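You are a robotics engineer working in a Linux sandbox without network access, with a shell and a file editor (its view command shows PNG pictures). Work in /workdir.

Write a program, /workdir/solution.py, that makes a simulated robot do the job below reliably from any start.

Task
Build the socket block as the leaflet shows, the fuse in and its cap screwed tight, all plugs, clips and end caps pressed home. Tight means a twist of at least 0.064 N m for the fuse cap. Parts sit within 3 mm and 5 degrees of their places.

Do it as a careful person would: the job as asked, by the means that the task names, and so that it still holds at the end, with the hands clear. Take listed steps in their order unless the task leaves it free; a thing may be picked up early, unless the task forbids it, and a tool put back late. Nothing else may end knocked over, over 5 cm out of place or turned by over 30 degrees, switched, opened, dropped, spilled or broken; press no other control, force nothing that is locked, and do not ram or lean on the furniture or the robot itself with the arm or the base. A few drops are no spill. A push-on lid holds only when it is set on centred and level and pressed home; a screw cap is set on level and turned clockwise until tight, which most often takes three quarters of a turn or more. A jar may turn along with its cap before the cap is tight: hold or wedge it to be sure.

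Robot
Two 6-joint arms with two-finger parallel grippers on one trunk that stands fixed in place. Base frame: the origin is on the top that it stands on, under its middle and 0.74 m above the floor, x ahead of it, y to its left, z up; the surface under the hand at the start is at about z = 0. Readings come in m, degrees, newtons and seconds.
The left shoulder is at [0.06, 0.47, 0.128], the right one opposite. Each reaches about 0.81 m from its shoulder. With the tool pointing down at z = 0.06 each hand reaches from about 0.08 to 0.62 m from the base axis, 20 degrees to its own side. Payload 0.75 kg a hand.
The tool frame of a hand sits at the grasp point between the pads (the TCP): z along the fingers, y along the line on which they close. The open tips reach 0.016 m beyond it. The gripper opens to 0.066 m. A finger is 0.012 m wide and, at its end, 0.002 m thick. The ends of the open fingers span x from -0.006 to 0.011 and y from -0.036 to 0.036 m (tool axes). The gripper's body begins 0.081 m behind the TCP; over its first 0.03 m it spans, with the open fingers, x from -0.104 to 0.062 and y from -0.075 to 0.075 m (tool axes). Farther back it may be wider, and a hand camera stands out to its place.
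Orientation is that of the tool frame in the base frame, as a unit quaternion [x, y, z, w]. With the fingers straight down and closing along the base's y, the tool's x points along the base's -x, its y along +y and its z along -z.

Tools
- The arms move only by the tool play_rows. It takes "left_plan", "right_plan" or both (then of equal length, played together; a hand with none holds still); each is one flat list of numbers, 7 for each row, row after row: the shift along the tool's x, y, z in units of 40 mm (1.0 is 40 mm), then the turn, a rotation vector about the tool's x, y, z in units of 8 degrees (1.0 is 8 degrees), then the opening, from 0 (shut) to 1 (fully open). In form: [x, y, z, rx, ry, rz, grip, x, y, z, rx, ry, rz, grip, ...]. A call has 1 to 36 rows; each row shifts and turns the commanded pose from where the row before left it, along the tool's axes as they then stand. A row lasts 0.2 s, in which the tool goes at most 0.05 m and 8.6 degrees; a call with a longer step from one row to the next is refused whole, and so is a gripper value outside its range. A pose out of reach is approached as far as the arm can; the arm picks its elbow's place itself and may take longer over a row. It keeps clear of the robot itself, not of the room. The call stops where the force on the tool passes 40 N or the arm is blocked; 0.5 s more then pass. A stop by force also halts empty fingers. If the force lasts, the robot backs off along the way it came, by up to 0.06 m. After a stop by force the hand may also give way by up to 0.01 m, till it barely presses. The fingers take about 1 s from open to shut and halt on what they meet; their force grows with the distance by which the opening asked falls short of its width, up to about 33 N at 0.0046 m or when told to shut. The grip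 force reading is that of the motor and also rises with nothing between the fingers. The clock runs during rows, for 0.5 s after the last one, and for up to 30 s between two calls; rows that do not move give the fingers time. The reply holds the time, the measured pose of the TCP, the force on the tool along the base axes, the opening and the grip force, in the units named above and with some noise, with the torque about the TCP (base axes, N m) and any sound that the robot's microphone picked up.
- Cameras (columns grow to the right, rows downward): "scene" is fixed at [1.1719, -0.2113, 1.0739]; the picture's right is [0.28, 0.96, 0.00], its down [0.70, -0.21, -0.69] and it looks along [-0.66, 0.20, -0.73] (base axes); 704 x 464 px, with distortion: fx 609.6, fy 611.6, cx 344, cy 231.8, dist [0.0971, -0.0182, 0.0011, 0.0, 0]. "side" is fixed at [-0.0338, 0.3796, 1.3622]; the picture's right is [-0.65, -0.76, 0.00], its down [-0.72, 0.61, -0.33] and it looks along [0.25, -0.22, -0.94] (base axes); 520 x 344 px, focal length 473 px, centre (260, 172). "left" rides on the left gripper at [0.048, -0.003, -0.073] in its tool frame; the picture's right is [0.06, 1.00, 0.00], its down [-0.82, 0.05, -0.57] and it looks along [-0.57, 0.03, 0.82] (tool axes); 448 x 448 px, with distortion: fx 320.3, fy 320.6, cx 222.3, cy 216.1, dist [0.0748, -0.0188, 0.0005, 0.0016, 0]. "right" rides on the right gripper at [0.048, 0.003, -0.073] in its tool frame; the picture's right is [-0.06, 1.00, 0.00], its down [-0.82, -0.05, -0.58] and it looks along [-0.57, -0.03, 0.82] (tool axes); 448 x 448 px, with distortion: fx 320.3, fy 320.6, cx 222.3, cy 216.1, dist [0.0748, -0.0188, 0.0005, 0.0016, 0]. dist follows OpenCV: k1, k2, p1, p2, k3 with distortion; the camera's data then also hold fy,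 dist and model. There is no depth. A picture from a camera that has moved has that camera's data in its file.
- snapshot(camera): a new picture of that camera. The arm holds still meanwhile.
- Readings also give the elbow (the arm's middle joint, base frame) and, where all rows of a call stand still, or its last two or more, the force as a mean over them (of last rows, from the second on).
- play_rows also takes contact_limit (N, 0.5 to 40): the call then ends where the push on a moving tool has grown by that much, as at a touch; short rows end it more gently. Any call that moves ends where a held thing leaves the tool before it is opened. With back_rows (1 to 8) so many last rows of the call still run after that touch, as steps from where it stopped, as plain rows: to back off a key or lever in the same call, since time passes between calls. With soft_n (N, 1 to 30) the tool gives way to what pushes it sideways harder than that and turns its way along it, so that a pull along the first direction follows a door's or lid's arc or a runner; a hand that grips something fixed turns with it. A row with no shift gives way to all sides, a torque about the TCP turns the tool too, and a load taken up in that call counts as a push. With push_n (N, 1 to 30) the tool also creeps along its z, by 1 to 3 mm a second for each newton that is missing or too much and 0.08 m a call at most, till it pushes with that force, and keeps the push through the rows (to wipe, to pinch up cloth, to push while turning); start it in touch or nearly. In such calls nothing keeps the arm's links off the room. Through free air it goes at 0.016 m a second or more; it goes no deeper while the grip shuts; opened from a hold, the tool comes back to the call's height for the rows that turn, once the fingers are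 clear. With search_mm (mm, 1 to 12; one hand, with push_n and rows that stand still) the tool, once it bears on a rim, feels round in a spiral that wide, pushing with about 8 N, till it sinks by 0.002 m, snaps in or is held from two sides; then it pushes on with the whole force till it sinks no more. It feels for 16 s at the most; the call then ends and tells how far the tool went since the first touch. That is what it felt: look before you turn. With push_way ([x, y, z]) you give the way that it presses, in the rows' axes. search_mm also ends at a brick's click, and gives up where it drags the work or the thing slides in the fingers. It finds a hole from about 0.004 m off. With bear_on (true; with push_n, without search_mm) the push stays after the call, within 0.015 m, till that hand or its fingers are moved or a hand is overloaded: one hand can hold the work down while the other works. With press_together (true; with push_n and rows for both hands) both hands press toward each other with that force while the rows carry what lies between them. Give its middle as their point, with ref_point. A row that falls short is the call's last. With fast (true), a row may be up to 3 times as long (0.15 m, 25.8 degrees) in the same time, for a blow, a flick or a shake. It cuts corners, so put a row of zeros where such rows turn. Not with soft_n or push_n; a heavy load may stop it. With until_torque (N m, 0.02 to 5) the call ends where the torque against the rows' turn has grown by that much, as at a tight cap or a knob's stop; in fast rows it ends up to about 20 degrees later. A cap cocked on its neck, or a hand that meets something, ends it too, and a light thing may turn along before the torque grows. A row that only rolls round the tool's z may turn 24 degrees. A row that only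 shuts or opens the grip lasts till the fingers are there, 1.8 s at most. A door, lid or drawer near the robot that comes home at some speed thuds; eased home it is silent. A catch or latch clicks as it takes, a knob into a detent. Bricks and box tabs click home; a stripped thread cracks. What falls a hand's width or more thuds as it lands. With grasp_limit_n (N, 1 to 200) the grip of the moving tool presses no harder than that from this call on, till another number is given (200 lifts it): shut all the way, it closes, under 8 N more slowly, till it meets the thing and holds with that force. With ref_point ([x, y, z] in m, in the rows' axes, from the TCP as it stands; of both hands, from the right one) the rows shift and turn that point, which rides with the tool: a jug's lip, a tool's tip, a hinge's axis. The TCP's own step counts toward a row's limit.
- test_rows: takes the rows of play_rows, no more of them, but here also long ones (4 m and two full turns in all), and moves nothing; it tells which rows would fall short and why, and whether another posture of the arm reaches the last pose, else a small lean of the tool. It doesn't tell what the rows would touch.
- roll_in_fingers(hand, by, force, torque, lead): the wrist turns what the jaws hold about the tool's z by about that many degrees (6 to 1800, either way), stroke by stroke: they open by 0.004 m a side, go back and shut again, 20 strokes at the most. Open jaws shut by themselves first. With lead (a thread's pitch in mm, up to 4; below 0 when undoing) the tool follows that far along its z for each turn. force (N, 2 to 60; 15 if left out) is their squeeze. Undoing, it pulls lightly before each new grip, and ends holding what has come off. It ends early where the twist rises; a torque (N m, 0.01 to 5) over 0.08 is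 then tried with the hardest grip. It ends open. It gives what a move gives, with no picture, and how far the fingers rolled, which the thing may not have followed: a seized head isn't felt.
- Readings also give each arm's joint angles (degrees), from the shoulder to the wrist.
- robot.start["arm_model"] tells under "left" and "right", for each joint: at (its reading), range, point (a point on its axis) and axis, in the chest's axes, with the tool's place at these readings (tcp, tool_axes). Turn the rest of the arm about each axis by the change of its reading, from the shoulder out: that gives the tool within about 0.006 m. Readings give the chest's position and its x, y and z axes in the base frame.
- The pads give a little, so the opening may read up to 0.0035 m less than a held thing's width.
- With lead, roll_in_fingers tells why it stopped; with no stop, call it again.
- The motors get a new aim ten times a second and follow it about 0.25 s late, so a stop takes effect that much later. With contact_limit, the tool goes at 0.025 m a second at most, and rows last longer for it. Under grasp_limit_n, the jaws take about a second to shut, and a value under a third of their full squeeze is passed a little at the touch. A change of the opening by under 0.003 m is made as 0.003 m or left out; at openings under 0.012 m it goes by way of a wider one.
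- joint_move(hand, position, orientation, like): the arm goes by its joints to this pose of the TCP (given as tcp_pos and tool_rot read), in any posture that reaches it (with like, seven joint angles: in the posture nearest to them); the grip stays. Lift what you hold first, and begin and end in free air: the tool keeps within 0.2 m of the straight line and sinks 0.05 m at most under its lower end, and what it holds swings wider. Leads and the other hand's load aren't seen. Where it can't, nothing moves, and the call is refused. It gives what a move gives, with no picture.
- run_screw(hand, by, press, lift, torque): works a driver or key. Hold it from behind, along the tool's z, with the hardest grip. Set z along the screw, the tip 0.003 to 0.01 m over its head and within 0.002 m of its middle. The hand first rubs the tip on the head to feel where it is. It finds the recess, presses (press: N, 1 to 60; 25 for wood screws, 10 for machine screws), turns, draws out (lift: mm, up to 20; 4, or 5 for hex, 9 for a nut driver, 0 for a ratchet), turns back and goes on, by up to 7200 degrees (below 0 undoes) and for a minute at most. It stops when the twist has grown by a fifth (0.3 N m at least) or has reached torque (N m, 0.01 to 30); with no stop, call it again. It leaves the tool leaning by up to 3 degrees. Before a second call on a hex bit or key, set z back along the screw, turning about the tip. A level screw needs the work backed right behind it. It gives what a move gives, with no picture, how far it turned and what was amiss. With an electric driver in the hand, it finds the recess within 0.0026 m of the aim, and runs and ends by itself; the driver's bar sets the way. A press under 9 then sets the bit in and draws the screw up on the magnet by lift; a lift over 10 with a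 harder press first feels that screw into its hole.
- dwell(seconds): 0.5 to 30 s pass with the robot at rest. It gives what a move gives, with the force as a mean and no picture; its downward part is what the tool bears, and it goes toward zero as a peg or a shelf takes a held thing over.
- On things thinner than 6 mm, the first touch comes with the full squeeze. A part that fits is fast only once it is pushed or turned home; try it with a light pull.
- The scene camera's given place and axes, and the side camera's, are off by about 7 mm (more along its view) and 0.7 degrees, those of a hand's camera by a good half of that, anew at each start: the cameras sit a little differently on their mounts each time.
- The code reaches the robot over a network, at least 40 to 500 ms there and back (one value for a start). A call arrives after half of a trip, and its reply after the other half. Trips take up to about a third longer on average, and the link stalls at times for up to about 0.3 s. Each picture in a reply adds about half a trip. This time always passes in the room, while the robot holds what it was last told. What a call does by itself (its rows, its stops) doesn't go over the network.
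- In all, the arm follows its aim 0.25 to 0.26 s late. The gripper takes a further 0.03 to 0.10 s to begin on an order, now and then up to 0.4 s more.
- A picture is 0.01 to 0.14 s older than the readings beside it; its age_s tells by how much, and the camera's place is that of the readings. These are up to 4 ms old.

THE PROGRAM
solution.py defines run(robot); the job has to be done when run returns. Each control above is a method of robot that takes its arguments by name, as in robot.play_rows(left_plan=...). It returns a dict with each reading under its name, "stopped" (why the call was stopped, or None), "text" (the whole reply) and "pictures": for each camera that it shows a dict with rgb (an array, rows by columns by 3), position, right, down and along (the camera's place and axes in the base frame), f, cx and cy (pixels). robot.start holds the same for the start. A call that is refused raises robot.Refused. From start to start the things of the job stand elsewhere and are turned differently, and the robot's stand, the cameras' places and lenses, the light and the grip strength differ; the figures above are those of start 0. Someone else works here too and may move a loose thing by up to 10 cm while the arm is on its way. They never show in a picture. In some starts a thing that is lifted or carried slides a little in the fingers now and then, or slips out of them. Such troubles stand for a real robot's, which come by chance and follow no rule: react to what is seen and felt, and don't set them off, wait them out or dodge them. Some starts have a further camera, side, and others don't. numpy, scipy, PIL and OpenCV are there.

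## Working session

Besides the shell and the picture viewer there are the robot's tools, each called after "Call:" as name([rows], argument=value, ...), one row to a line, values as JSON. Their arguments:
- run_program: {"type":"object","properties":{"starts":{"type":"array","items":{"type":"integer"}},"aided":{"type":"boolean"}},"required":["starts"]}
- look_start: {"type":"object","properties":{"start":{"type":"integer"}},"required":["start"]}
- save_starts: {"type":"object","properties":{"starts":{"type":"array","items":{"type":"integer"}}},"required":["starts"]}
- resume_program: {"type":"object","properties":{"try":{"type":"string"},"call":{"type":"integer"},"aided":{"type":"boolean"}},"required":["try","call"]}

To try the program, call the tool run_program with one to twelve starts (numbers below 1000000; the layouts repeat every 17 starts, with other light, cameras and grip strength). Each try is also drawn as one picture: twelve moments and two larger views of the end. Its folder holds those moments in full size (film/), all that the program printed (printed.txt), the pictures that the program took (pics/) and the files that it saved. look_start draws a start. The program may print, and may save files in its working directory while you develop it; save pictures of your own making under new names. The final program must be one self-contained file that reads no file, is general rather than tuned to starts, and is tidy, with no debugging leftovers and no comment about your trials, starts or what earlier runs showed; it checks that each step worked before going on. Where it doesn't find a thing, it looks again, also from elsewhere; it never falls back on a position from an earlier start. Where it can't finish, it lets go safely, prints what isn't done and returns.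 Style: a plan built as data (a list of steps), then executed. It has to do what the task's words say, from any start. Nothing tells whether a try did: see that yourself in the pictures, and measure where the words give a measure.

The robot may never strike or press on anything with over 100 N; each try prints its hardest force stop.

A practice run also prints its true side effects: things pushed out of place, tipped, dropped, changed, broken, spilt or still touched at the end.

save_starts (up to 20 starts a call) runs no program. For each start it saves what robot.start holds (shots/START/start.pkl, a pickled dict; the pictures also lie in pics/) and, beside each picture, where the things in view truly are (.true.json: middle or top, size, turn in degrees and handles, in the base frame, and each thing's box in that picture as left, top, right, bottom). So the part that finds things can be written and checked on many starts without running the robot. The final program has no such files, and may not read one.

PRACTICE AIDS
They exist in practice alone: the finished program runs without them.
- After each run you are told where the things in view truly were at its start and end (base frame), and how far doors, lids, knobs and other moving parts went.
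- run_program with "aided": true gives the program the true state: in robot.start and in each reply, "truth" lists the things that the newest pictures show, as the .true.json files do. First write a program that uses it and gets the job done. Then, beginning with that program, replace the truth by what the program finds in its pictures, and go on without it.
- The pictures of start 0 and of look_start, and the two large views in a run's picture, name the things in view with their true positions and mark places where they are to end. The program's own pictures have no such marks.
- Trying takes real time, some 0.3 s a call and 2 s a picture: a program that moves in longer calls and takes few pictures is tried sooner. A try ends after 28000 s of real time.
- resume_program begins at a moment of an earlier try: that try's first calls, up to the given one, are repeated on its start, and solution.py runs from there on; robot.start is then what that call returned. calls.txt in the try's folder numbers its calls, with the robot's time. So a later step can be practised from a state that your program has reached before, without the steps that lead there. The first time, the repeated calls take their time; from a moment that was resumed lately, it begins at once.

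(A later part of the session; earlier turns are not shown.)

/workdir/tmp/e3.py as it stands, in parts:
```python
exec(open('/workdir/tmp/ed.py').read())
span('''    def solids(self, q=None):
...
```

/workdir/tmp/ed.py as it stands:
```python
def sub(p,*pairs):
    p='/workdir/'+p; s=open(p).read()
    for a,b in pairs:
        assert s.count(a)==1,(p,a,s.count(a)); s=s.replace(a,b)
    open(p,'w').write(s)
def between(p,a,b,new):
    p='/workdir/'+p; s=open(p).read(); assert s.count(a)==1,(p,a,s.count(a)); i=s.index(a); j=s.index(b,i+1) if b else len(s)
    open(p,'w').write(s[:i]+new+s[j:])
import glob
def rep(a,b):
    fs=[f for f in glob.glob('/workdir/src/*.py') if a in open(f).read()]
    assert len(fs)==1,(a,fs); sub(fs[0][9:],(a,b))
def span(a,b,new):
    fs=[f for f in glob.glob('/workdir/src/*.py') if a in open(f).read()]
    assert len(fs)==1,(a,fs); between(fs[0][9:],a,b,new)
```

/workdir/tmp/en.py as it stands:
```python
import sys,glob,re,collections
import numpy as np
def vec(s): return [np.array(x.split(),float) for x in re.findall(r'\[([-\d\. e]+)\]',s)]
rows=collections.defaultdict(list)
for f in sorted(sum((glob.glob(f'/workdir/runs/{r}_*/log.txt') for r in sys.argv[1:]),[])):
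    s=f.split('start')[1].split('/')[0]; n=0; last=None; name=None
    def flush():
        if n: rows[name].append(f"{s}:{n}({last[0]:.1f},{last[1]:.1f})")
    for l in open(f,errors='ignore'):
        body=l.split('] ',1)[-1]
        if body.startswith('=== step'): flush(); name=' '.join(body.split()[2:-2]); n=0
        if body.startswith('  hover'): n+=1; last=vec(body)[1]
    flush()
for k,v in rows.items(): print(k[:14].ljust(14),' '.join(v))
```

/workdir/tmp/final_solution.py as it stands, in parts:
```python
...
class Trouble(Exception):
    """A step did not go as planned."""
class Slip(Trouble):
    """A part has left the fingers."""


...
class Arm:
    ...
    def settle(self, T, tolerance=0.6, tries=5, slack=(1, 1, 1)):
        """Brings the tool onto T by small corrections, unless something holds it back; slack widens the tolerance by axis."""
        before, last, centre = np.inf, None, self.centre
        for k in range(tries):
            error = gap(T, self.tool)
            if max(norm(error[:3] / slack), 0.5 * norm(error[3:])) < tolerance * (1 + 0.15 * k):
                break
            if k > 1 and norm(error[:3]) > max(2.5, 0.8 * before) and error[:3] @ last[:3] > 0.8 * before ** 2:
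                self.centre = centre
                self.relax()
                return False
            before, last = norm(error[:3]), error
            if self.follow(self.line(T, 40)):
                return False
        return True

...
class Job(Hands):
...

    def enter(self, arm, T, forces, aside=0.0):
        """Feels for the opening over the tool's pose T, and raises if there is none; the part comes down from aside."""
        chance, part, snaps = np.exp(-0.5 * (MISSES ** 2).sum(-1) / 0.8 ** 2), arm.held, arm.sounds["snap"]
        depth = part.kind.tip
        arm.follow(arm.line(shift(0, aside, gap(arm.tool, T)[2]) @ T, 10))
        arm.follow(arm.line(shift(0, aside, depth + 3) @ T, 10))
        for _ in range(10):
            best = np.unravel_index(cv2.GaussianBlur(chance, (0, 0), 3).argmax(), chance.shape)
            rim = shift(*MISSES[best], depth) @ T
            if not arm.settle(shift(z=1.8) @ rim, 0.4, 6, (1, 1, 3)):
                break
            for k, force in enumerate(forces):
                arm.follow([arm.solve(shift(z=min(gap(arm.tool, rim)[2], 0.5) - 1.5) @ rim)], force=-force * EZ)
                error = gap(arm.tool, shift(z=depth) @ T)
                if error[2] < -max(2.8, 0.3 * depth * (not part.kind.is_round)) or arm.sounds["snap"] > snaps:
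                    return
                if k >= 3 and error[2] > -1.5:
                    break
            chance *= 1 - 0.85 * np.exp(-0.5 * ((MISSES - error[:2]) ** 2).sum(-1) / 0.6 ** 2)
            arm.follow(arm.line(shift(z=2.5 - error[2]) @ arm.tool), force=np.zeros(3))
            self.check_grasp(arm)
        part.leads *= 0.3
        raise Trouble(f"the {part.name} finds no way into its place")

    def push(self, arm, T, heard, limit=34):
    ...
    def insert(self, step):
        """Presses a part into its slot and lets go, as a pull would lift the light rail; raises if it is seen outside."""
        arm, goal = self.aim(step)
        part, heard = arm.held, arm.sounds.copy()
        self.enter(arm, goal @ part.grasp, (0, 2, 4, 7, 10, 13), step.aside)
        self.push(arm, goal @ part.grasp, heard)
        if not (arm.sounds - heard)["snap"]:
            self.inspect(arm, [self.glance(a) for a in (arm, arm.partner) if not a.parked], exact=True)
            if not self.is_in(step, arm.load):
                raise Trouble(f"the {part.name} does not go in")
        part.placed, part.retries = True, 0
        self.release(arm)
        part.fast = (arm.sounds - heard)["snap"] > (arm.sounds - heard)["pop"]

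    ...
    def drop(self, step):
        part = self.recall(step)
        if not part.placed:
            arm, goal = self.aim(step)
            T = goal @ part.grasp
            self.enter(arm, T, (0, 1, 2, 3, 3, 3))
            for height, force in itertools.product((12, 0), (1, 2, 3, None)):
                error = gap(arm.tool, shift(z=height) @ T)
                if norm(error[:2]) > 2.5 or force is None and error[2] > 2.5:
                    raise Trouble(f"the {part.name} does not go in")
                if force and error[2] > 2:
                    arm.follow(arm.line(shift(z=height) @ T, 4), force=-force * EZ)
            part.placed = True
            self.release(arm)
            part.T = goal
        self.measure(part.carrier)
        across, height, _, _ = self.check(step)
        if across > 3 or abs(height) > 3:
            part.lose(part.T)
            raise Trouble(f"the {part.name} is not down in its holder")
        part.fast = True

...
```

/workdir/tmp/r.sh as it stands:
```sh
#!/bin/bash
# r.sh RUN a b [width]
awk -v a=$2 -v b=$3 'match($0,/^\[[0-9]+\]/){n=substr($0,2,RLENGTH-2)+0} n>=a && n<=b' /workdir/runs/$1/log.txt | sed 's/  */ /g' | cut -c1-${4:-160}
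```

Call:
run_program(starts=[69,70,71,72,73,74,75,76])

```text
start 69: the program ran to its end; ended at 3004 s after 1514 calls; force stops 0; side effects: none; picture: runs/033_start69/film.png
truly, at the start (base frame, m): switch module middle [0.471, -0.047, 0.033], turned 99.0 degrees; white outlet module middle [0.485, 0.313, 0.03], turned -178.0 degrees; grey outlet module middle [0.484, -0.167, 0.03], turned -25.0 degrees; red outlet module middle [0.47, 0.075, 0.03], turned -90.0 degrees; charger module middle [0.408, -0.218, 0.03], turned 12.0 degrees; data module middle [0.443, 0.157, 0.03], turned -116.0 degrees; fuse middle [0.375, -0.34, 0.028], turned -90.0 degrees; end cap middle [0.174, 0.323, 0.013], turned 154.0 degrees; end cap middle [0.364, 0.248, 0.019], turned -111.0 degrees; fuse cap middle [0.479, -0.327, 0.02], turned -59.0 degrees; cord clip middle [0.177, -0.383, 0.009], turned 128.0 degrees; cord clip middle [0.372, -0.311, 0.019], turned -59.0 degrees; outlet tester middle [0.283, 0.349, 0.026], turned -78.0 degrees; plug timer middle [0.386, 0.36, 0.03], turned -13.0 degrees; phone charger middle [0.479, 0.443, 0.025], turned -69.0 degrees; memory stick middle [0.24, -0.265, 0.042], turned 0.0 degrees
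truly, at the end (base frame, m): switch module middle [0.314, 0.162, 0.041], turned -90.0 degrees; white outlet module middle [0.313, 0.113, 0.038], turned -90.0 degrees; grey outlet module middle [0.313, 0.063, 0.038], turned -90.0 degrees; red outlet module middle [0.313, 0.013, 0.038], turned -90.0 degrees; charger module middle [0.313, -0.04, 0.038], turned -90.0 degrees; data module middle [0.313, -0.09, 0.038], turned -90.0 degrees; end cap middle [0.313, -0.124, 0.031], turned 90.0 degrees; end cap middle [0.314, 0.196, 0.031], turned 90.0 degrees; fuse cap middle [0.314, 0.152, 0.068], turned 73.0 degrees; cord clip middle [0.361, -0.039, 0.025], turned -90.0 degrees; cord clip middle [0.361, 0.111, 0.025], turned 90.0 degrees; outlet tester middle [0.313, 0.113, 0.069], turned 0.0 degrees; plug timer middle [0.313, 0.063, 0.067], turned 0.0 degrees; phone charger middle [0.313, 0.013, 0.067], turned 0.0 degrees; memory stick middle [0.313, -0.028, 0.074], turned 180.0 degrees; card reader middle [0.313, -0.052, 0.071], turned 0.0 degrees
The socket block is built.

start 70: the program ran to its end; ended at 2803 s after 1556 calls; force stops 0; side effects: none; picture: runs/033_start70/film.png
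truly, at the start (base frame, m): switch module middle [0.422, 0.114, 0.033], turned 99.0 degrees; white outlet module middle [0.541, 0.372, 0.027], turned 135.0 degrees; grey outlet module middle [0.442, -0.091, 0.03], turned 96.0 degrees; red outlet module middle [0.476, -0.19, 0.03], turned 115.0 degrees; charger module middle [0.392, -0.186, 0.03], turned -176.0 degrees; data module middle [0.489, 0.185, 0.03], turned -179.0 degrees; end cap middle [0.188, 0.328, 0.012], turned -175.0 degrees; end cap middle [0.508, 0.291, 0.019], turned 19.0 degrees; fuse cap middle [0.495, -0.268, 0.02], turned 96.0 degrees; cord clip middle [0.187, -0.391, 0.009], turned 92.0 degrees; cord clip middle [0.321, -0.376, 0.019], turned -159.0 degrees; outlet tester middle [0.301, 0.328, 0.026], turned 18.0 degrees; plug timer middle [0.418, 0.258, 0.03], turned -106.0 degrees; phone charger middle [0.371, 0.475, 0.02], turned 85.0 degrees; memory stick middle [0.24, -0.265, 0.042], turned 0.0 degrees; card reader middle [0.295, -0.265, 0.039], turned 0.0 degrees
truly, at the end (base frame, m): switch module middle [0.315, 0.163, 0.041], turned -90.0 degrees; white outlet module middle [0.315, 0.113, 0.038], turned -90.0 degrees; grey outlet module middle [0.315, 0.063, 0.038], turned -91.0 degrees; red outlet module middle [0.314, 0.013, 0.038], turned -91.0 degrees; charger module middle [0.314, -0.039, 0.038], turned -91.0 degrees; data module middle [0.314, -0.09, 0.038], turned -90.0 degrees; end cap middle [0.314, -0.124, 0.031], turned -90.0 degrees; end cap middle [0.315, 0.196, 0.031], turned 90.0 degrees; fuse cap middle [0.315, 0.153, 0.068], turned 31.0 degrees; cord clip middle [0.361, -0.039, 0.025], turned -90.0 degrees; cord clip middle [0.362, 0.111, 0.025], turned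 90.0 degrees; outlet tester middle [0.315, 0.113, 0.069], turned 0.0 degrees; plug timer middle [0.315, 0.063, 0.068], turned -1.0 degrees; phone charger middle [0.314, 0.013, 0.067], turned -1.0 degrees; memory stick middle [0.315, -0.027, 0.074], turned -1.0 degrees; card reader middle [0.314, -0.051, 0.071], turned 0.0 degrees
The socket block is built.

start 71: the program ran to its end; ended at 3031 s after 1678 calls; force stops 0; side effects: none; picture: runs/033_start71/film.png
truly, at the start (base frame, m): switch module middle [0.481, 0.005, 0.033], turned -112.0 degrees; white outlet module middle [0.495, 0.414, 0.03], turned 59.0 degrees; grey outlet module middle [0.482, -0.085, 0.03], turned -118.0 degrees; red outlet module middle [0.47, 0.075, 0.03], turned -90.0 degrees; charger module middle [0.429, -0.178, 0.03], turned 83.0 degrees; data module middle [0.501, 0.161, 0.03], turned -91.0 degrees; fuse middle [0.375, -0.34, 0.028], turned -90.0 degrees; end cap middle [0.215, 0.316, 0.021], turned 180.0 degrees; end cap middle [0.348, 0.26, 0.019], turned 62.0 degrees; fuse cap middle [0.481, -0.282, 0.02], turned -4.0 degrees; cord clip middle [0.261, -0.401, 0.011], turned -91.0 degrees; cord clip middle [0.392, -0.297, 0.019], turned 131.0 degrees; outlet tester middle [0.255, 0.39, 0.044], turned 0.0 degrees; plug timer middle [0.335, 0.338, 0.033], turned 87.0 degrees; phone charger middle [0.33, 0.468, 0.019], turned -179.0 degrees; memory stick middle [0.24, -0.265, 0.042], turned 0.0 degrees
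truly, at the end (base frame, m): switch module middle [0.314, 0.162, 0.041], turned -90.0 degrees; white outlet module middle [0.313, 0.112, 0.038], turned -90.0 degrees; grey outlet module middle [0.313, 0.063, 0.038], turned -90.0 degrees; red outlet module middle [0.313, 0.013, 0.038], turned -90.0 degrees; charger module middle [0.313, -0.039, 0.038], turned -90.0 degrees; data module middle [0.314, -0.09, 0.038], turned -89.0 degrees; end cap middle [0.313, -0.124, 0.031], turned -90.0 degrees; end cap middle [0.314, 0.196, 0.031], turned 90.0 degrees; fuse cap middle [0.314, 0.152, 0.068], turned 134.0 degrees; cord clip middle [0.361, -0.039, 0.025], turned -90.0 degrees; cord clip middle [0.361, 0.111, 0.025], turned 90.0 degrees; outlet tester middle [0.313, 0.113, 0.069], turned 0.0 degrees; plug timer middle [0.313, 0.063, 0.068], turned 0.0 degrees; phone charger middle [0.313, 0.013, 0.067], turned 0.0 degrees; memory stick middle [0.313, -0.027, 0.074], turned -180.0 degrees; card reader middle [0.313, -0.051, 0.071], turned 0.0 degrees
The socket block is built.

start 72: the program ran to its end; ended at 3034 s after 1397 calls; force stops 0; side effects: none; picture: runs/033_start72/film.png
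truly, at the start (base frame, m): switch module middle [0.433, -0.062, 0.033], turned 71.0 degrees; white outlet module middle [0.486, 0.331, 0.03], turned 99.0 degrees; grey outlet module middle [0.433, -0.15, 0.03], turned -6.0 degrees; red outlet module middle [0.47, 0.025, 0.03], turned -90.0 degrees; charger module middle [0.453, -0.241, 0.03], turned 175.0 degrees; data module middle [0.47, 0.105, 0.03], turned -90.0 degrees; fuse middle [0.375, -0.39, 0.028], turned -90.0 degrees; end cap middle [0.175, 0.35, 0.014], turned 180.0 degrees; end cap middle [0.402, 0.232, 0.019], turned 2.0 degrees; fuse cap middle [0.546, -0.344, 0.011], turned -89.0 degrees; cord clip middle [0.264, -0.412, 0.022], turned -90.0 degrees; cord clip middle [0.36, -0.46, 0.011], turned -73.0 degrees; outlet tester middle [0.305, 0.269, 0.026], turned 11.0 degrees; plug timer middle [0.476, 0.208, 0.03], turned 58.0 degrees; phone charger middle [0.357, 0.386, 0.025], turned 68.0 degrees; memory stick middle [0.24, -0.315, 0.042], turned 0.0 degrees
truly, at the end (base frame, m): switch module middle [0.314, 0.111, 0.041], turned -90.0 degrees; white outlet module middle [0.314, 0.061, 0.038], turned -90.0 degrees; grey outlet module middle [0.314, 0.011, 0.038], turned -90.0 degrees; red outlet module middle [0.313, -0.041, 0.038], turned -90.0 degrees; charger module middle [0.313, -0.091, 0.038], turned -90.0 degrees; data module middle [0.313, -0.141, 0.038], turned -90.0 degrees; end cap middle [0.314, -0.175, 0.031], turned 90.0 degrees; end cap middle [0.314, 0.146, 0.031], turned -90.0 degrees; fuse cap middle [0.314, 0.101, 0.068], turned -96.0 degrees; cord clip middle [0.361, 0.06, 0.025], turned 90.0 degrees; cord clip middle [0.361, -0.09, 0.025], turned 90.0 degrees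; outlet tester middle [0.314, 0.061, 0.069], turned 0.0 degrees; plug timer middle [0.314, 0.011, 0.068], turned 0.0 degrees; phone charger middle [0.313, -0.041, 0.067], turned 0.0 degrees; memory stick middle [0.313, -0.079, 0.074], turned 0.0 degrees; card reader middle [0.313, -0.103, 0.071], turned 0.0 degrees
The socket block is built.

start 73: the program ran to its end; ended at 2629 s after 1524 calls; force stops 0; side effects: none; picture: runs/033_start73/film.png
truly, at the start (base frame, m): switch module middle [0.47, -0.005, 0.033], turned -90.0 degrees; white outlet module middle [0.417, 0.258, 0.03], turned -61.0 degrees; grey outlet module middle [0.47, -0.085, 0.03], turned -90.0 degrees; red outlet module middle [0.488, 0.069, 0.03], turned 6.0 degrees; charger module middle [0.396, -0.183, 0.03], turned -123.0 degrees; data module middle [0.47, 0.155, 0.03], turned -90.0 degrees; fuse middle [0.375, -0.34, 0.028], turned -90.0 degrees; end cap middle [0.179, 0.359, 0.015], turned -180.0 degrees; end cap middle [0.334, 0.255, 0.019], turned 77.0 degrees; fuse cap middle [0.487, -0.293, 0.02], turned 137.0 degrees; cord clip middle [0.152, -0.333, 0.009], turned 123.0 degrees; cord clip middle [0.421, -0.384, 0.019], turned -84.0 degrees; outlet tester middle [0.25, 0.327, 0.029], turned -178.0 degrees; plug timer middle [0.343, 0.344, 0.03], turned -81.0 degrees; phone charger middle [0.489, 0.448, 0.025], turned -8.0 degrees; memory stick middle [0.24, -0.265, 0.042], turned 0.0 degrees
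truly, at the end (base frame, m): switch module middle [0.314, 0.162, 0.041], turned -90.0 degrees; white outlet module middle [0.313, 0.112, 0.038], turned -90.0 degrees; grey outlet module middle [0.314, 0.062, 0.038], turned -90.0 degrees; red outlet module middle [0.313, 0.012, 0.038], turned -90.0 degrees; charger module middle [0.313, -0.041, 0.038], turned -90.0 degrees; data module middle [0.313, -0.091, 0.038], turned -90.0 degrees; end cap middle [0.314, -0.125, 0.031], turned 90.0 degrees; end cap middle [0.314, 0.195, 0.031], turned 90.0 degrees; fuse cap middle [0.314, 0.152, 0.068], turned -85.0 degrees; cord clip middle [0.361, 0.11, 0.025], turned 90.0 degrees; cord clip middle [0.361, -0.04, 0.025], turned 90.0 degrees; outlet tester middle [0.313, 0.112, 0.07], turned 0.0 degrees; plug timer middle [0.314, 0.062, 0.067], turned 0.0 degrees; phone charger middle [0.313, 0.012, 0.067], turned 0.0 degrees; memory stick middle [0.313, -0.029, 0.074], turned 0.0 degrees; card reader middle [0.313, -0.053, 0.071], turned 0.0 degrees
The socket block is built.

start 74: the program ran to its end; ended at 2714 s after 1425 calls; force stops 0; side effects: none; picture: runs/033_start74/film.png
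truly, at the start (base frame, m): switch module middle [0.47, 0.045, 0.033], turned -90.0 degrees; white outlet module middle [0.506, 0.401, 0.03], turned 8.0 degrees; grey outlet module middle [0.497, -0.039, 0.03], turned -173.0 degrees; red outlet module middle [0.47, 0.125, 0.03], turned -90.0 degrees; charger module middle [0.483, -0.149, 0.03], turned -45.0 degrees; data module middle [0.439, 0.213, 0.03], turned -173.0 degrees; end cap middle [0.178, 0.35, 0.009], turned 19.0 degrees; end cap middle [0.476, 0.327, 0.019], turned -167.0 degrees; fuse cap middle [0.489, -0.217, 0.02], turned -50.0 degrees; cord clip middle [0.215, -0.281, 0.019], turned 77.0 degrees; cord clip middle [0.305, -0.362, 0.011], turned -91.0 degrees; outlet tester middle [0.297, 0.466, 0.026], turned -177.0 degrees; plug timer middle [0.433, 0.523, 0.026], turned -119.0 degrees; phone charger middle [0.383, 0.439, 0.025], turned 176.0 degrees; memory stick middle [0.24, -0.215, 0.042], turned 0.0 degrees; card reader middle [0.295, -0.215, 0.039], turned 0.0 degrees
truly, at the end (base frame, m): switch module middle [0.315, 0.211, 0.041], turned -91.0 degrees; white outlet module middle [0.315, 0.162, 0.038], turned -91.0 degrees; grey outlet module middle [0.315, 0.112, 0.038], turned -91.0 degrees; red outlet module middle [0.314, 0.062, 0.038], turned -91.0 degrees; charger module middle [0.314, 0.009, 0.038], turned -90.0 degrees; data module middle [0.314, -0.041, 0.038], turned -90.0 degrees; end cap middle [0.314, -0.075, 0.031], turned -90.0 degrees; end cap middle [0.315, 0.245, 0.031], turned 89.0 degrees; fuse cap middle [0.315, 0.201, 0.068], turned 103.0 degrees; cord clip middle [0.362, 0.16, 0.025], turned 90.0 degrees; cord clip middle [0.361, 0.01, 0.025], turned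 89.0 degrees; outlet tester middle [0.315, 0.162, 0.069], turned -1.0 degrees; plug timer middle [0.315, 0.112, 0.067], turned -1.0 degrees; phone charger middle [0.314, 0.062, 0.067], turned -1.0 degrees; memory stick middle [0.314, 0.021, 0.074], turned 0.0 degrees; card reader middle [0.314, -0.003, 0.071], turned 179.0 degrees
The socket block is built.

start 75: the program ran to its end; ended at 2412 s after 1311 calls; force stops 0; side effects: none; picture: runs/033_start75/film.png
truly, at the start (base frame, m): switch module middle [0.449, -0.059, 0.033], turned -33.0 degrees; white outlet module middle [0.47, 0.185, 0.03], turned -90.0 degrees; grey outlet module middle [0.438, -0.17, 0.03], turned 39.0 degrees; red outlet module middle [0.492, 0.021, 0.03], turned -7.0 degrees; charger module middle [0.371, -0.259, 0.03], turned -21.0 degrees; data module middle [0.489, 0.105, 0.03], turned 54.0 degrees; fuse middle [0.375, -0.39, 0.028], turned -90.0 degrees; end cap middle [0.259, 0.25, 0.033], turned -90.0 degrees; end cap middle [0.307, 0.228, 0.019], turned 176.0 degrees; fuse cap middle [0.549, -0.374, 0.01], turned 87.0 degrees; cord clip middle [0.23, -0.355, 0.019], turned 101.0 degrees; cord clip middle [0.364, -0.428, 0.019], turned -76.0 degrees; outlet tester middle [0.148, 0.266, 0.016], turned -20.0 degrees; plug timer middle [0.475, 0.262, 0.03], turned 57.0 degrees; phone charger middle [0.441, 0.418, 0.019], turned 174.0 degrees; memory stick middle [0.24, -0.315, 0.042], turned 0.0 degrees
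truly, at the end (base frame, m): switch module middle [0.313, 0.113, 0.041], turned -90.0 degrees; white outlet module middle [0.313, 0.063, 0.038], turned -90.0 degrees; grey outlet module middle [0.314, 0.012, 0.038], turned -90.0 degrees; red outlet module middle [0.313, -0.038, 0.038], turned -90.0 degrees; charger module middle [0.313, -0.089, 0.038], turned -90.0 degrees; data module middle [0.313, -0.139, 0.038], turned -90.0 degrees; end cap middle [0.314, 0.147, 0.031], turned -90.0 degrees; end cap middle [0.313, -0.174, 0.031], turned -90.0 degrees; fuse cap middle [0.313, 0.103, 0.068], turned 164.0 degrees; cord clip middle [0.36, -0.089, 0.025], turned -90.0 degrees; cord clip middle [0.36, 0.061, 0.025], turned 91.0 degrees; outlet tester middle [0.313, 0.063, 0.069], turned 0.0 degrees; plug timer middle [0.314, 0.012, 0.067], turned 0.0 degrees; phone charger middle [0.313, -0.038, 0.067], turned 0.0 degrees; memory stick middle [0.313, -0.077, 0.074], turned 0.0 degrees; card reader middle [0.313, -0.101, 0.071], turned 0.0 degrees
The socket block is built.

start 76: the program ran to its end; ended at 2661 s after 1439 calls; force stops 0; side effects: none; picture: runs/033_start76/film.png
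truly, at the start (base frame, m): switch module middle [0.47, -0.055, 0.033], turned -90.0 degrees; white outlet module middle [0.338, 0.393, 0.03], turned 86.0 degrees; grey outlet module middle [0.47, -0.135, 0.03], turned -90.0 degrees; red outlet module middle [0.47, 0.025, 0.03], turned -90.0 degrees; charger module middle [0.427, -0.216, 0.03], turned 179.0 degrees; data module middle [0.47, 0.105, 0.03], turned -90.0 degrees; fuse middle [0.375, -0.39, 0.028], turned -90.0 degrees; end cap middle [0.177, 0.244, 0.014], turned -180.0 degrees; end cap middle [0.37, 0.21, 0.019], turned -95.0 degrees; fuse cap middle [0.44, -0.413, 0.02], turned 165.0 degrees; cord clip middle [0.205, -0.403, 0.019], turned 178.0 degrees; cord clip middle [0.341, -0.363, 0.019], turned -124.0 degrees; outlet tester middle [0.196, 0.349, 0.024], turned -140.0 degrees; plug timer middle [0.391, 0.466, 0.029], turned 103.0 degrees; phone charger middle [0.539, 0.286, 0.022], turned 136.0 degrees; memory stick middle [0.24, -0.315, 0.042], turned 0.0 degrees
truly, at the end (base frame, m): switch module middle [0.314, 0.111, 0.041], turned -90.0 degrees; white outlet module middle [0.314, 0.061, 0.038], turned -90.0 degrees; grey outlet module middle [0.314, 0.009, 0.038], turned -90.0 degrees; red outlet module middle [0.314, -0.041, 0.038], turned -90.0 degrees; charger module middle [0.314, -0.091, 0.038], turned -90.0 degrees; data module middle [0.314, -0.141, 0.038], turned -90.0 degrees; end cap middle [0.314, 0.145, 0.031], turned 90.0 degrees; end cap middle [0.314, -0.175, 0.031], turned 90.0 degrees; fuse cap middle [0.314, 0.101, 0.068], turned -167.0 degrees; cord clip middle [0.361, -0.09, 0.025], turned 90.0 degrees; cord clip middle [0.361, 0.06, 0.025], turned 90.0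 degrees; outlet tester middle [0.314, 0.061, 0.069], turned 0.0 degrees; plug timer middle [0.314, 0.009, 0.067], turned 0.0 degrees; phone charger middle [0.314, -0.041, 0.067], turned 0.0 degrees; memory stick middle [0.314, -0.079, 0.074], turned 1.0 degrees; card reader middle [0.314, -0.103, 0.071], turned 2.0 degrees
The socket block is built.
```

```bash
cd /workdir; grep -a "TROUBLE\|FAILED\|STOPPED\|BLOCKED\|ADRIFT\|MEND\|pressed again\|tamp\|wide look" runs/033_*/log.txt | sed 's/runs.033_start//; s/.log.txt//; s/  */ /g' | cut -c1-130; grep -a "saved s18" runs/033_*/log.txt | sed 's/runs.033_start//; s/.log.txt//' | tr '\n' ' '; echo; python3 tmp/en.py 033 | grep "fuse\|:[3-9]("; grep -a "inspect 2 fuse " runs/033_*/log.txt | sed 's/runs.033_start//; s/.log.txt//; s/  */ /g' | cut -c1-170
```

```text
69:[375] TROUBLE Trouble('the red outlet is no longer where it was') 
69:[388] wide look red outlet True
69:[955] STOPPED right right hand out of reach, approached as far as the arm can
70:[134] TROUBLE Trouble('the switch module is no longer where it was') 
70:[145] wide look switch module True
70:[170] BLOCKED left [-1.54 2.05 -1.28 0.55 0.06 -0.33] [3.4, -6.6, -0.9]
70:[195] STOPPED right stopped in row 8 (right hand): the held thing left the tool; the commanded pose is now the measured one
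70:[195] TROUBLE Slip('the switch module slipped out of the right hand') 
70:[205] wide look switch module True
71:[135] BLOCKED right [ 0.84 0.85 2.73 0.25 -0.28 0.02] [4.6, 5.6, -2.1]
71:[137] TROUBLE Trouble('the right hand did not get the switch module') 
71:[759] TROUBLE Trouble('the fuse finds no way into its place') 
71:[1068] BLOCKED left [-1.02 1.23 -3.5 0.56 0.25 0.03] [-0.7, 0.4, 13.4]
71:[1073] STOPPED left left hand out of reach, approached as far as the arm can
71:[1395] pressed again phone charger [-0.74 2.49 3.59 -0.47 -1.55 0.06] [-0.26 2.25 -1.07 -0.41 -0.47 0.12]
71:[1670] pressed again white stick [-0.14 -1.11 2.43 0.85 -0.1 -0.02] [ 1.05 -0.85 -1.27 0.84 -0.58 -0.19]
73:[516] BLOCKED left [-1.02 0.54 -2.49 0.15 0.09 0.1 ] [-5.9, 14.5, -2.3]
74:[125] TROUBLE Trouble('the switch module is no longer where it was') 
76:[355] BLOCKED left [-0.28 -0.86 4.08 -0.5 -0.22 0.15] [1.0, -0.7, -5.1]
76:[357] TROUBLE Trouble('the left hand did not get the red outlet') 
76:[1224] pressed again phone charger [-0.42 -0.68 2.12 0.31 -0.15 0.21] [-0.86 -0.14 -1.61 -0.34 -1.4 0.59]
69:[1513] saved s18 {'snap': 14, 'pop': 3} 70:[1555] saved s18 {'snap': 12, 'pop': 1} 71:[1677] saved s18 {'snap': 13, 'pop': 2} 72:[1396] saved s18 {'snap': 11} 73:[1523] saved s18 {'snap': 11} 74:[1424] saved s18 {'snap': 12, 'pop': 1} 75:[1310] saved s18 {'snap': 12, 'pop': 1} 76:[1438] saved s18 {'snap': 11} 
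8 fuse         69:1(-0.1,-0.1) 70:1(-0.1,-0.4) 71:11(0.4,0.2) 72:1(-0.3,0.3) 73:2(0.1,-0.1) 74:1(-0.2,-0.2) 75:1(0.3,0.2) 76:2(-0.2,-0.4)
11 clip        69:4(0.1,-0.1) 70:1(0.4,0.1) 71:1(0.1,-0.2) 72:1(0.1,-0.2) 73:1(-0.3,0.2) 74:1(0.5,-0.3) 75:1(-0.3,-0.4) 76:1(0.1,0.4)
69:[688] inspect 2 fuse [ 1.5 0.23 0.52 -0.06 0.05 -0. ] share 0.93 of 33 lead 99 width 4.9 <cam 0.92/170 ok 1.0> <cam 0.82/278 ok 0.3>
69:[755] inspect 2 fuse cap [-0.57 0.01 -0.46 0.01 -0.57 0. ] share 0.82 of 56 lead 20 width 19.4 <cam 0.81/284 ok 1.6> <cam 0.87/223 ok 0.7>
70:[723] inspect 2 fuse [ 0.46 0.25 -0.13 -0.04 -0.44 -0. ] share 0.84 of 29 lead 99 width 4.8 <cam 0.87/206 ok 0.4> <cam 0.81/272 ok 1.0>
70:[803] inspect 2 fuse cap [-0.66 -0.14 -0.56 -0.08 0.66 0. ] share 0.82 of 62 lead 20 width 20.0 <cam 0.62/285 ok 0.6> <cam 0.85/252 ok 0.8>
71:[656] inspect 2 fuse [ 0.2 0.03 -0.46 -0.01 -0.09 -0. ] share 0.78 of 30 lead 99 width 4.9 <cam 0.88/268 ok 1.8> <cam 0.87/275 ok 1.5>
71:[766] inspect 2 fuse [ 2.25 -0.31 -1.99 0.05 4.32 0. ] share 0.89 of 31 lead 99 width 4.9 <cam 0.70/278 ok 0.8> <cam 0.88/282 ok 1.0>
71:[840] inspect 2 fuse cap [-0.47 0.19 0.44 0.07 1.61 -0. ] share 0.84 of 61 lead 19 width 19.5 <cam 0.82/282 ok 1.2> <cam 0.91/262 ok 0.4>
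72:[650] inspect 2 fuse [-0.05 -0.15 0.32 0.03 -0.3 -0. ] share 0.86 of 28 lead 99 width 4.8 <cam 0.75/284 ok 1.1> <cam 0.82/344 ok 0.8>
72:[711] inspect 2 fuse cap [ 0.49 -0.01 0.74 0.04 0.4 0. ] share 0.79 of 61 lead 12 width 19.6 <cam 0.85/258 ok 1.4> <cam 0.94/273 ok 0.5>
73:[663] inspect 2 fuse [-0.97 -0.18 0.89 0.06 -0.94 0. ] share 0.94 of 32 lead 99 width 4.8 <cam 0.69/218 ok 0.5> <cam 0.88/233 ok 0.4>
73:[739] inspect 2 fuse cap [-0.39 -0.03 0.46 0.01 -0.14 0. ] share 0.84 of 58 lead 20 width 19.7 <cam 0.76/299 ok 1.5> <cam 0.92/254 ok 0.4>
74:[670] inspect 2 fuse [-0.65 -0.14 -0.48 0.04 -0.47 -0. ] share 0.92 of 29 lead 99 width 4.8 <cam 0.92/252 ok 0.8> <cam 0.82/307 ok 0.4>
74:[737] inspect 2 fuse cap [-0.36 -0.03 0.28 -0.02 -0.13 -0. ] share 0.75 of 61 lead 19 width 19.5 <cam 0.83/257 ok 0.7> <cam 0.89/273 ok 0.5>
75:[582] inspect 2 fuse [-0.96 -0.09 -0.64 0.04 -0.71 0. ] share 0.94 of 26 lead 99 width 5.1 <cam 0.75/261 ok 1.3> <cam 0.86/229 ok 0.4>
75:[643] inspect 2 fuse cap [ 0.36 -0.07 0.54 0.01 0.35 -0. ] share 0.82 of 57 lead 18 width 19.7 <cam 0.87/269 ok 1.5> <cam 0.90/232 ok 0.9>
76:[656] inspect 2 fuse [-0.14 -0.09 -0.55 0. -0.38 -0. ] share 0.86 of 33 lead 99 width 4.8 <cam 0.72/186 ok 1.1> <cam 0.79/250 ok 0.6>
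76:[748] inspect 2 fuse cap [ 0.09 0.29 -0.41 0.12 0.44 -0. ] share 0.78 of 62 lead 16 width 19.2 <cam 0.74/270 ok 1.6> <cam 0.87/241 ok 0.9>
```

```bash
cd /workdir && tmp/r.sh 033_start71 640 790 150 | awk '!/feel [123] /  || NR<30' | head -90
```

```text
[641] inspect 1 fuse [ 0.49 0.3 0.29 -0.05 -0.21 -0. ] share 0.73 of 17 lead 99 width 5.0 <cam 0.00/0 UNTRUSTED 0.0>
[643] hand over fuse [-0.02 -0.45 -0.05 0.42 0.33 -0.15] share 0.93 of 20 <cam 0.74/157 ok 0.9> [0.93, 0.52, 0.65, 0.42, 0.75]
[646] at grasp fuse [-0.45 -0.39 -0.78 0.17 0.04 0.09] sweep 4.5 width 15.1
[647] closed 4.9 of 6.0 [ 0.48 0.42 0.01 -0.03 -0.07 -0.03]
[651] inspect 1 fuse [-0.13 0.03 0.08 -0.05 -0.36 -0. ] share 0.81 of 18 lead 99 width 4.9 <cam 0.72/174 ok 1.6>
[651] plan fuse [('fit', 'left', 0)]
[656] inspect 2 fuse [ 0.2 0.03 -0.46 -0.01 -0.09 -0. ] share 0.78 of 30 lead 99 width 4.9 <cam 0.88/268 ok 1.8> <cam 0.87/275 ok 1.5>
[656] measure switch module [ 0.23 0.37 -0.18 -0.19 0.07 -0.18] edges 0.84/281 at [ -0.27 126.65 37.84] -90.1 rail [-0.24 0.72 -0.13]
[660] hover [0. 0.] [-0.29 -0.15 1.89 -0.09 0.03 0.17]
[661] feel 0 [ 1.01 0.33 -1.12 -0.01 -0.28 -0.08] [1.1, -1.2, 4.0]
[662] feel 1 [ 1.13 0.34 -1.33 0.04 -0.44 -0.08] [-0.5, 2.9, 6.9]
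[663] feel 2 [ 1.13 0.34 -1.33 0.04 -0.44 -0.08] [-1.6, 2.8, 7.6]
[664] feel 3 [ 1.1 0.33 -1.42 -0.01 -0.28 -0.08] [-3.6, 4.6, 6.4]
[666] inspect 1 fuse [ 0.14 -0.13 0.16 0.02 -0.07 0. ] share 0.88 of 18 lead 99 width 4.9 
[667] hover [-0.2 0. ] [-0.17 -0.33 1.02 0.17 0.01 0.33]
[668] feel 0 [-0.08 -0.35 0.38 -0.05 -0.12 -0.18] [3.0, -5.4, 1.2]
[669] feel 1 [-0.4 0.14 -1.4 0. -0.02 -0.19] [1.9, -1.6, 4.5]
[670] feel 2 [ 0.09 -0.27 -1.44 -0.21 -0.16 -0.19] [-2.1, 1.6, 8.5]
[671] feel 3 [ 0.09 -0.37 -1.34 -0.21 -0.16 -0.19] [-2.3, 0.8, 6.7]
[673] inspect 1 fuse [ 0.55 -0.21 -0.11 0.03 0.77 0. ] share 0.85 of 19 lead 99 width 4.9 
[675] hover [-0.4 0.4] [-0.27 0.56 1.71 0.11 -0.09 0.08]
[676] feel 0 [-0.74 -0.08 -0.32 -0.25 0.26 -0.09] [0.3, -2.5, 3.9]
[677] feel 1 [-0.53 0.62 -1.5 -0.04 0.14 -0.09] [3.1, -4.2, 11.2]
[678] feel 2 [-0.52 0.53 -1.61 -0.1 0.04 -0.09] [-0.1, 0.2, 10.0]
[679] feel 3 [-0.52 0.53 -1.61 -0.1 0.04 -0.09] [-0.2, -0.9, 11.5]
[680] feel 3 [-0.52 0.53 -1.61 -0.1 0.04 -0.09] [-0.4, -0.5, 11.2]
[681] feel 3 [-0.42 0.52 -1.61 -0.1 0.04 -0.09] [-0.5, -1.3, 11.3]
[683] inspect 1 fuse [ 0.61 -0.09 -0.13 -0. 0.8 0. ] share 0.82 of 19 lead 99 width 4.9 
[686] hover [-0.4 -0.4] [-0.84 -0.31 0.78 0.48 0.09 -0.08]
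[687] feel 0 [-0.79 -0.25 -1.28 0.06 0.07 -0.09] [6.6, -8.4, 0.9]
[694] inspect 1 fuse [ 1.36 -0.05 0.27 0. 0.86 0. ] share 0.78 of 20 lead 99 width 4.9 
[697] hover [0. 0.6] [-0.06 0.77 1.3 0.15 -0.24 -0.18]
[698] feel 0 [-1.33 1.82 -1.38 0.01 0.24 -0.19] [1.1, -1.9, 7.7]
[705] inspect 1 fuse [ 1.4 -0.08 0.31 0.01 0.75 0. ] share 0.67 of 20 lead 99 width 4.9 
[707] hover [ 0.8 -0.6] [ 0.52 -0.54 1.62 0.16 0.02 -0.08]
[708] feel 0 [ 0.4 -0.66 -1.41 -0.05 -0.12 -0.08] [2.6, -4.2, 10.8]
[715] inspect 1 fuse [-0.03 0.16 -0.08 -0.09 -0.06 -0. ] share 0.73 of 19 lead 99 width 4.9 
[718] hover [-1. -0.2] [-1.24 -0.62 2.39 -0.04 -0.14 0.18]
[719] feel 0 [-1.04 -1.23 -0.54 -0.16 -0.34 0.17] [0.2, -0.8, 3.6]
[726] inspect 1 fuse [ 0.02 0.17 -0.14 -0.06 0.19 -0. ] share 0.74 of 19 lead 99 width 4.9 
[728] hover [0.6 0.2] [ 1.03 0.16 1.71 0.2 -0.14 -0.18]
[729] feel 0 [-0.03 -0.27 -0.62 -0.19 0.09 0.32] [-0.7, 0.0, 2.4]
[736] inspect 1 fuse [ 0.02 0.19 -0.15 -0.06 0.18 -0. ] share 0.74 of 19 lead 99 width 4.9 
[739] hover [0.4 1. ] [0.4 1.25 0.92 0.16 0.02 0.23]
[740] feel 0 [ 0.46 1.31 -1.43 -0.16 -0.06 0.17] [2.0, -4.3, 6.1]
[747] inspect 1 fuse [ 2.04 -0.08 0.59 0.02 0.68 -0. ] share 0.82 of 21 lead 99 width 4.9 
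[751] hover [-1.2 0.2] [-1.45 0.17 1.89 -0.05 -0.13 0.08]
[752] feel 0 [-2.47 1.27 -1.35 0.22 0.11 0.17] [1.7, -1.5, 5.2]
[759] inspect 1 fuse [-0.14 0.21 -0.08 -0.07 -0.21 -0. ] share 0.68 of 19 lead 99 width 4.9 
[759] TROUBLE Trouble('the fuse finds no way into its place') 
[760] plan fuse [('fit', 'left', 0)]
[766] inspect 2 fuse [ 2.25 -0.31 -1.99 0.05 4.32 0. ] share 0.89 of 31 lead 99 width 4.9 <cam 0.70/278 ok 0.8> <cam 0.88/282 ok 1.0>
[766] measure switch module [-0.08 0.13 -0.05 0.32 0.04 0.27] edges 0.77/253 at [ -0.45 126.8 37.79] -89.9 rail [-0.17 0.71 -0.15]
[770] hover [0. 0.] [ 0.44 0.2 2.22 0.01 -0.2 0.04]
[771] feel 0 [-0.08 0.19 -1.43 0.18 -0.01 0.03] [0.8, -1.4, 4.9]
[772] sink 1 [-0.08 0.09 6.16 0.15 -0.12 0.03]
[773] sink 2 [-0.34 0.13 -1.03 0.06 0.03 0.01]
[773] sink 3 [-0.34 0.13 -1.03 0.06 0.03 0.01]
[773] sink None [-0.34 0.13 -1.03 0.06 0.03 0.01]
[773] sink 1 [-0.34 0.13 10.97 0.06 0.03 0.01]
[774] sink 2 [-0.86 -0.1 2.38 0.03 -0.09 0. ]
[775] sink 3 [-0.78 -0.22 2.36 -0.08 -0.06 -0. ]
[776] sink None [-0.78 -0.22 2.36 -0.08 -0.06 -0. ]
[784] measure switch module [-0.5 -1.35 0.35 -0.06 -0.11 -0.01] edges 0.79/269 at [ -0.6 125.41 38.14] -89.9 rail [-0.43 0.74 -0.11]
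[788] measure fuse [-0.09 0.49 -0.05 -0.38 -0.01 0. ] edges 0.74/25 at [ -0.66 115.66 58.1 ] 60.0 rail [-0.49 0.79 -0.13]
[788] RESULT fuse False [-0.09 0.49 -0.05 -0.38 -0.01 0. ]
[788] saved s8 {'snap': 3, 'pop': 1}
[788] === step 9 fuse cap t 1315.8
```

```bash
cd /workdir && export OMP_NUM_THREADS=1 && cat > tmp/e1.py <<'E'
exec(open('/workdir/tmp/ed.py').read())
rep('''    def enter(self, arm, T, forces, aside=0.0):
        """Feels for the opening over the tool's pose T, and raises if there is none; the part comes down from aside."""''',
'''    def enter(self, arm, T, forces, tries, aside=0.0):
        """Feels for the opening over the tool's pose T, and returns whether it is found; the part comes down from aside."""''')
rep('''        for _ in range(10):
            best = np.unravel_index''','''        for _ in range(tries):
            best = np.unravel_index''')
rep('''arm.sounds["snap"] > snaps:
                    return
''','''arm.sounds["snap"] > snaps:
                    return True
''')
rep('''        part.leads *= 0.3
        raise Trouble(f"the {part.name} finds no way into its place")
''','''        return False
''')
rep('''        self.enter(arm, goal @ part.grasp, (0, 2, 4, 7, 10, 13), step.aside)
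''','''        if not self.enter(arm, goal @ part.grasp, (0, 2, 4, 7, 10, 13), 10, step.aside):
            part.leads *= 0.3
            raise Trouble(f"the {part.name} finds no way into its place")
''')
rep('''            T = goal @ part.grasp
            self.enter(arm, T, (0, 1, 2, 3, 3, 3))
''','''            T, part.retries = goal @ part.grasp, part.retries + 1
            if not self.enter(arm, T, (0, 1, 2, 3, 3, 3), part.retries + 1):
                raise Slip(f"the {part.name} has met the rim of its holder, and may have swivelled in the fingers")
''')
rep('''    """A part has left the fingers."""''','''    """A part has left the fingers, or moved between them."""''')
E
python3 tmp/e1.py; python3 tmp/final.py; tmp/r.sh 033_start69 925 975 170; tmp/r.sh 033_start71 1050 1100 170
```

```text
unused globals set()
unused methods set()
unread attributes set()
undefined set()
2888 lines; longest 140 ; over 140: 0
[926] inspect 2 clip [-0.94 -0.01 -0.94 -0.01 -0.69 0.05] share 0.87 of 65 lead 20 width 16.8 <cam 0.94/141 ok 0.5> <cam 0.90/207 ok 1.0>
[930] hover [0. 0.] [-0.18 0.44 1.3 0.1 0.1 0.39]
[931] feel 0 [ 0.26 -0.04 0.53 -0.14 -0.16 -0.28] [1.1, -1.3, 4.0]
[932] feel 2 [-0.43 0.65 -3.4 0.1 0.19 -0.03] [-5.0, 7.9, 1.0]
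[933] push 10 [-0.17 -0.19 2.32 -0.01 0.18 -0.02] [ 3.1 -3.2 8.1] [0. 0.] bend 71
[934] HEARD snap
[934] push 13 [ 0.15 -0.17 1.13 -0.12 0.06 0.12] [ 5.7 -5.3 13.8] [0. 0.] bend 71
[935] pressed clip {'snap': 1} [-0.38 0.3 1.06 -0.23 0.06 0.24]
[943] measure clip [ 0.58 -0.06 -0.33 -0.18 -0.44 -0.15] edges 0.89/76 at [47.11 75.21 28.63] 90.1 rail [-0.62 0.73 -0.02]
[943] RESULT clip True [ 0.11 0.21 0.73 -0.41 -0.38 0.07]
[943] saved s10 {'snap': 6, 'pop': 3}
[943] === step 11 clip t 1852.8
[949] confirm clip [ 0.43 -0.37 0.01 0. -0. -0.68] <fill 0.71 edges 0.91/115 q 2.53 lead 13>
[949] plan clip []
[949] dislodge clip 5.67291 right
[951] before grasp clip [-0.08 -0.12 0.07 0.17 -0.25 -0.1 ] <fill 0.59 edges 0.90/79 q 2.40 lead 0> <cam 0.90/38 ok 0.3>
[955] STOPPED right right hand out of reach, approached as far as the arm can
[955] at grasp clip [-2.48 -0.99 -1.77 0.05 0.86 0.42] sweep 4.0 width 34.1
[956] closed 22.6 of 21.7 [-2.2 -0.78 -1.55 -0.03 0.65 0.33]
[958] inspect 1 clip [ 2. 0.14 -2.3 -0.01 0.83 0.05] share 0.77 of 92 lead 13 width 21.1 <cam 1.00/18 UNTRUSTED 0.4>
[958] plan clip [('put', 'right', 14), ('pick', 'left', 0), ('pass', 'left', 39), ('fit', 'right', 0)]
[961] inspect 1 clip [-0.12 0.04 0.49 -0.08 0.18 0.04] share 0.79 of 91 lead 13 width 21.1 <cam 0.67/151 ok 1.2>
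[967] lowered clip [ 0.11 -0.17 0.95 0.23 0.06 -0.02]
[973] confirm clip [-0.53 -0.72 0. 0. -0. 0.09] <fill 0.73 edges 0.88/109 q 2.50 lead 20>
[973] plan clip [('pick', 'left', 0), ('pass', 'left', 39), ('fit', 'right', 0)]
[1054] confirm clip [-2.95 2.53 0.01 -0. 0. 0.68] <fill 0.44 edges 0.75/99 q 1.94 lead 20>
[1054] plan clip [('pick', 'left', 0), ('pass', 'left', 36), ('fit', 'right', 0)]
[1056] before grasp clip [-0.01 -0.2 0.15 -0.19 0.17 0.17] <fill 0.48 edges 0.61/79 q 1.71 lead 0> <cam 0.59/336 ok 1.1>
[1059] at grasp clip [ 0.42 -0.3 0.04 0.26 -0.01 -0.09] sweep 7.0 width 36.0
[1060] closed 21.2 of 21.7 [ 0.73 -0.8 1.22 0.17 -0.07 -0.09]
[1062] inspect 1 clip [-1.13 -0.08 1.17 -0. 12.44 -0.01] share 0.86 of 76 lead 20 width 21.2 <cam 0.57/308 ok 0.5>
[1062] plan clip [('put', 'left', 12), ('pick', 'left', 0), ('pass', 'left', 36), ('fit', 'right', 0)]
[1065] inspect 1 clip [ 2.13 0.01 -4.13 0.01 0.84 -0.11] share 0.70 of 78 lead 20 width 21.2 <cam 0.64/222 ok 0.9>
[1068] BLOCKED left [-1.02 1.23 -3.5 0.56 0.25 0.03] [-0.7, 0.4, 13.4]
[1072] lowered clip [ 1.32 -2.28 4.61 -1.25 -0.52 0.06]
[1073] STOPPED left left hand out of reach, approached as far as the arm can
[1081] confirm clip [ 0.62 -0.53 -4.43 1.25 0.51 -0.51] <fill 0.57 edges 0.93/106 q 2.43 lead 20>
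[1081] plan clip [('pick', 'left', 0), ('pass', 'left', 36), ('fit', 'right', 0)]
[1084] before grasp clip [ 0.11 -0.02 -0.13 0.08 0.08 0.4 ] <fill 0.73 edges 0.94/77 q 2.60 lead 0> <cam 0.61/329 ok 1.1>
[1089] at grasp clip [-0.33 -0.34 0.92 -0.14 -0.11 0.08] sweep 5.5 width 32.2
[1090] closed 21.2 of 21.7 [ 0.09 -0.54 1.33 -0.03 -0.18 0.24]
[1092] inspect 1 clip [-0.81 0.08 -0.54 0.09 -0.29 -0.06] share 0.86 of 79 lead 20 width 21.2 <cam 0.54/263 ok 0.9>
[1092] plan clip [('pass', 'left', 36), ('fit', 'right', 0)]
[1094] inspect 1 clip [-0.66 -0.1 -0.79 0.03 -0.61 -0.08] share 0.82 of 79 lead 20 width 21.2 <cam 0.87/375 ok 0.9>
[1096] hand over clip [ 0.18 0.6 1.5 0.16 0.08 -0.15] share 0.93 of 30 <cam 0.77/180 ok 0.6> [0.82, 0.93, 0.93, 0.82, 0.57]
[1100] at grasp clip [-0.26 -0.04 -0.73 -0.16 0.15 -0.2 ] sweep 4.5 width 26.9
```

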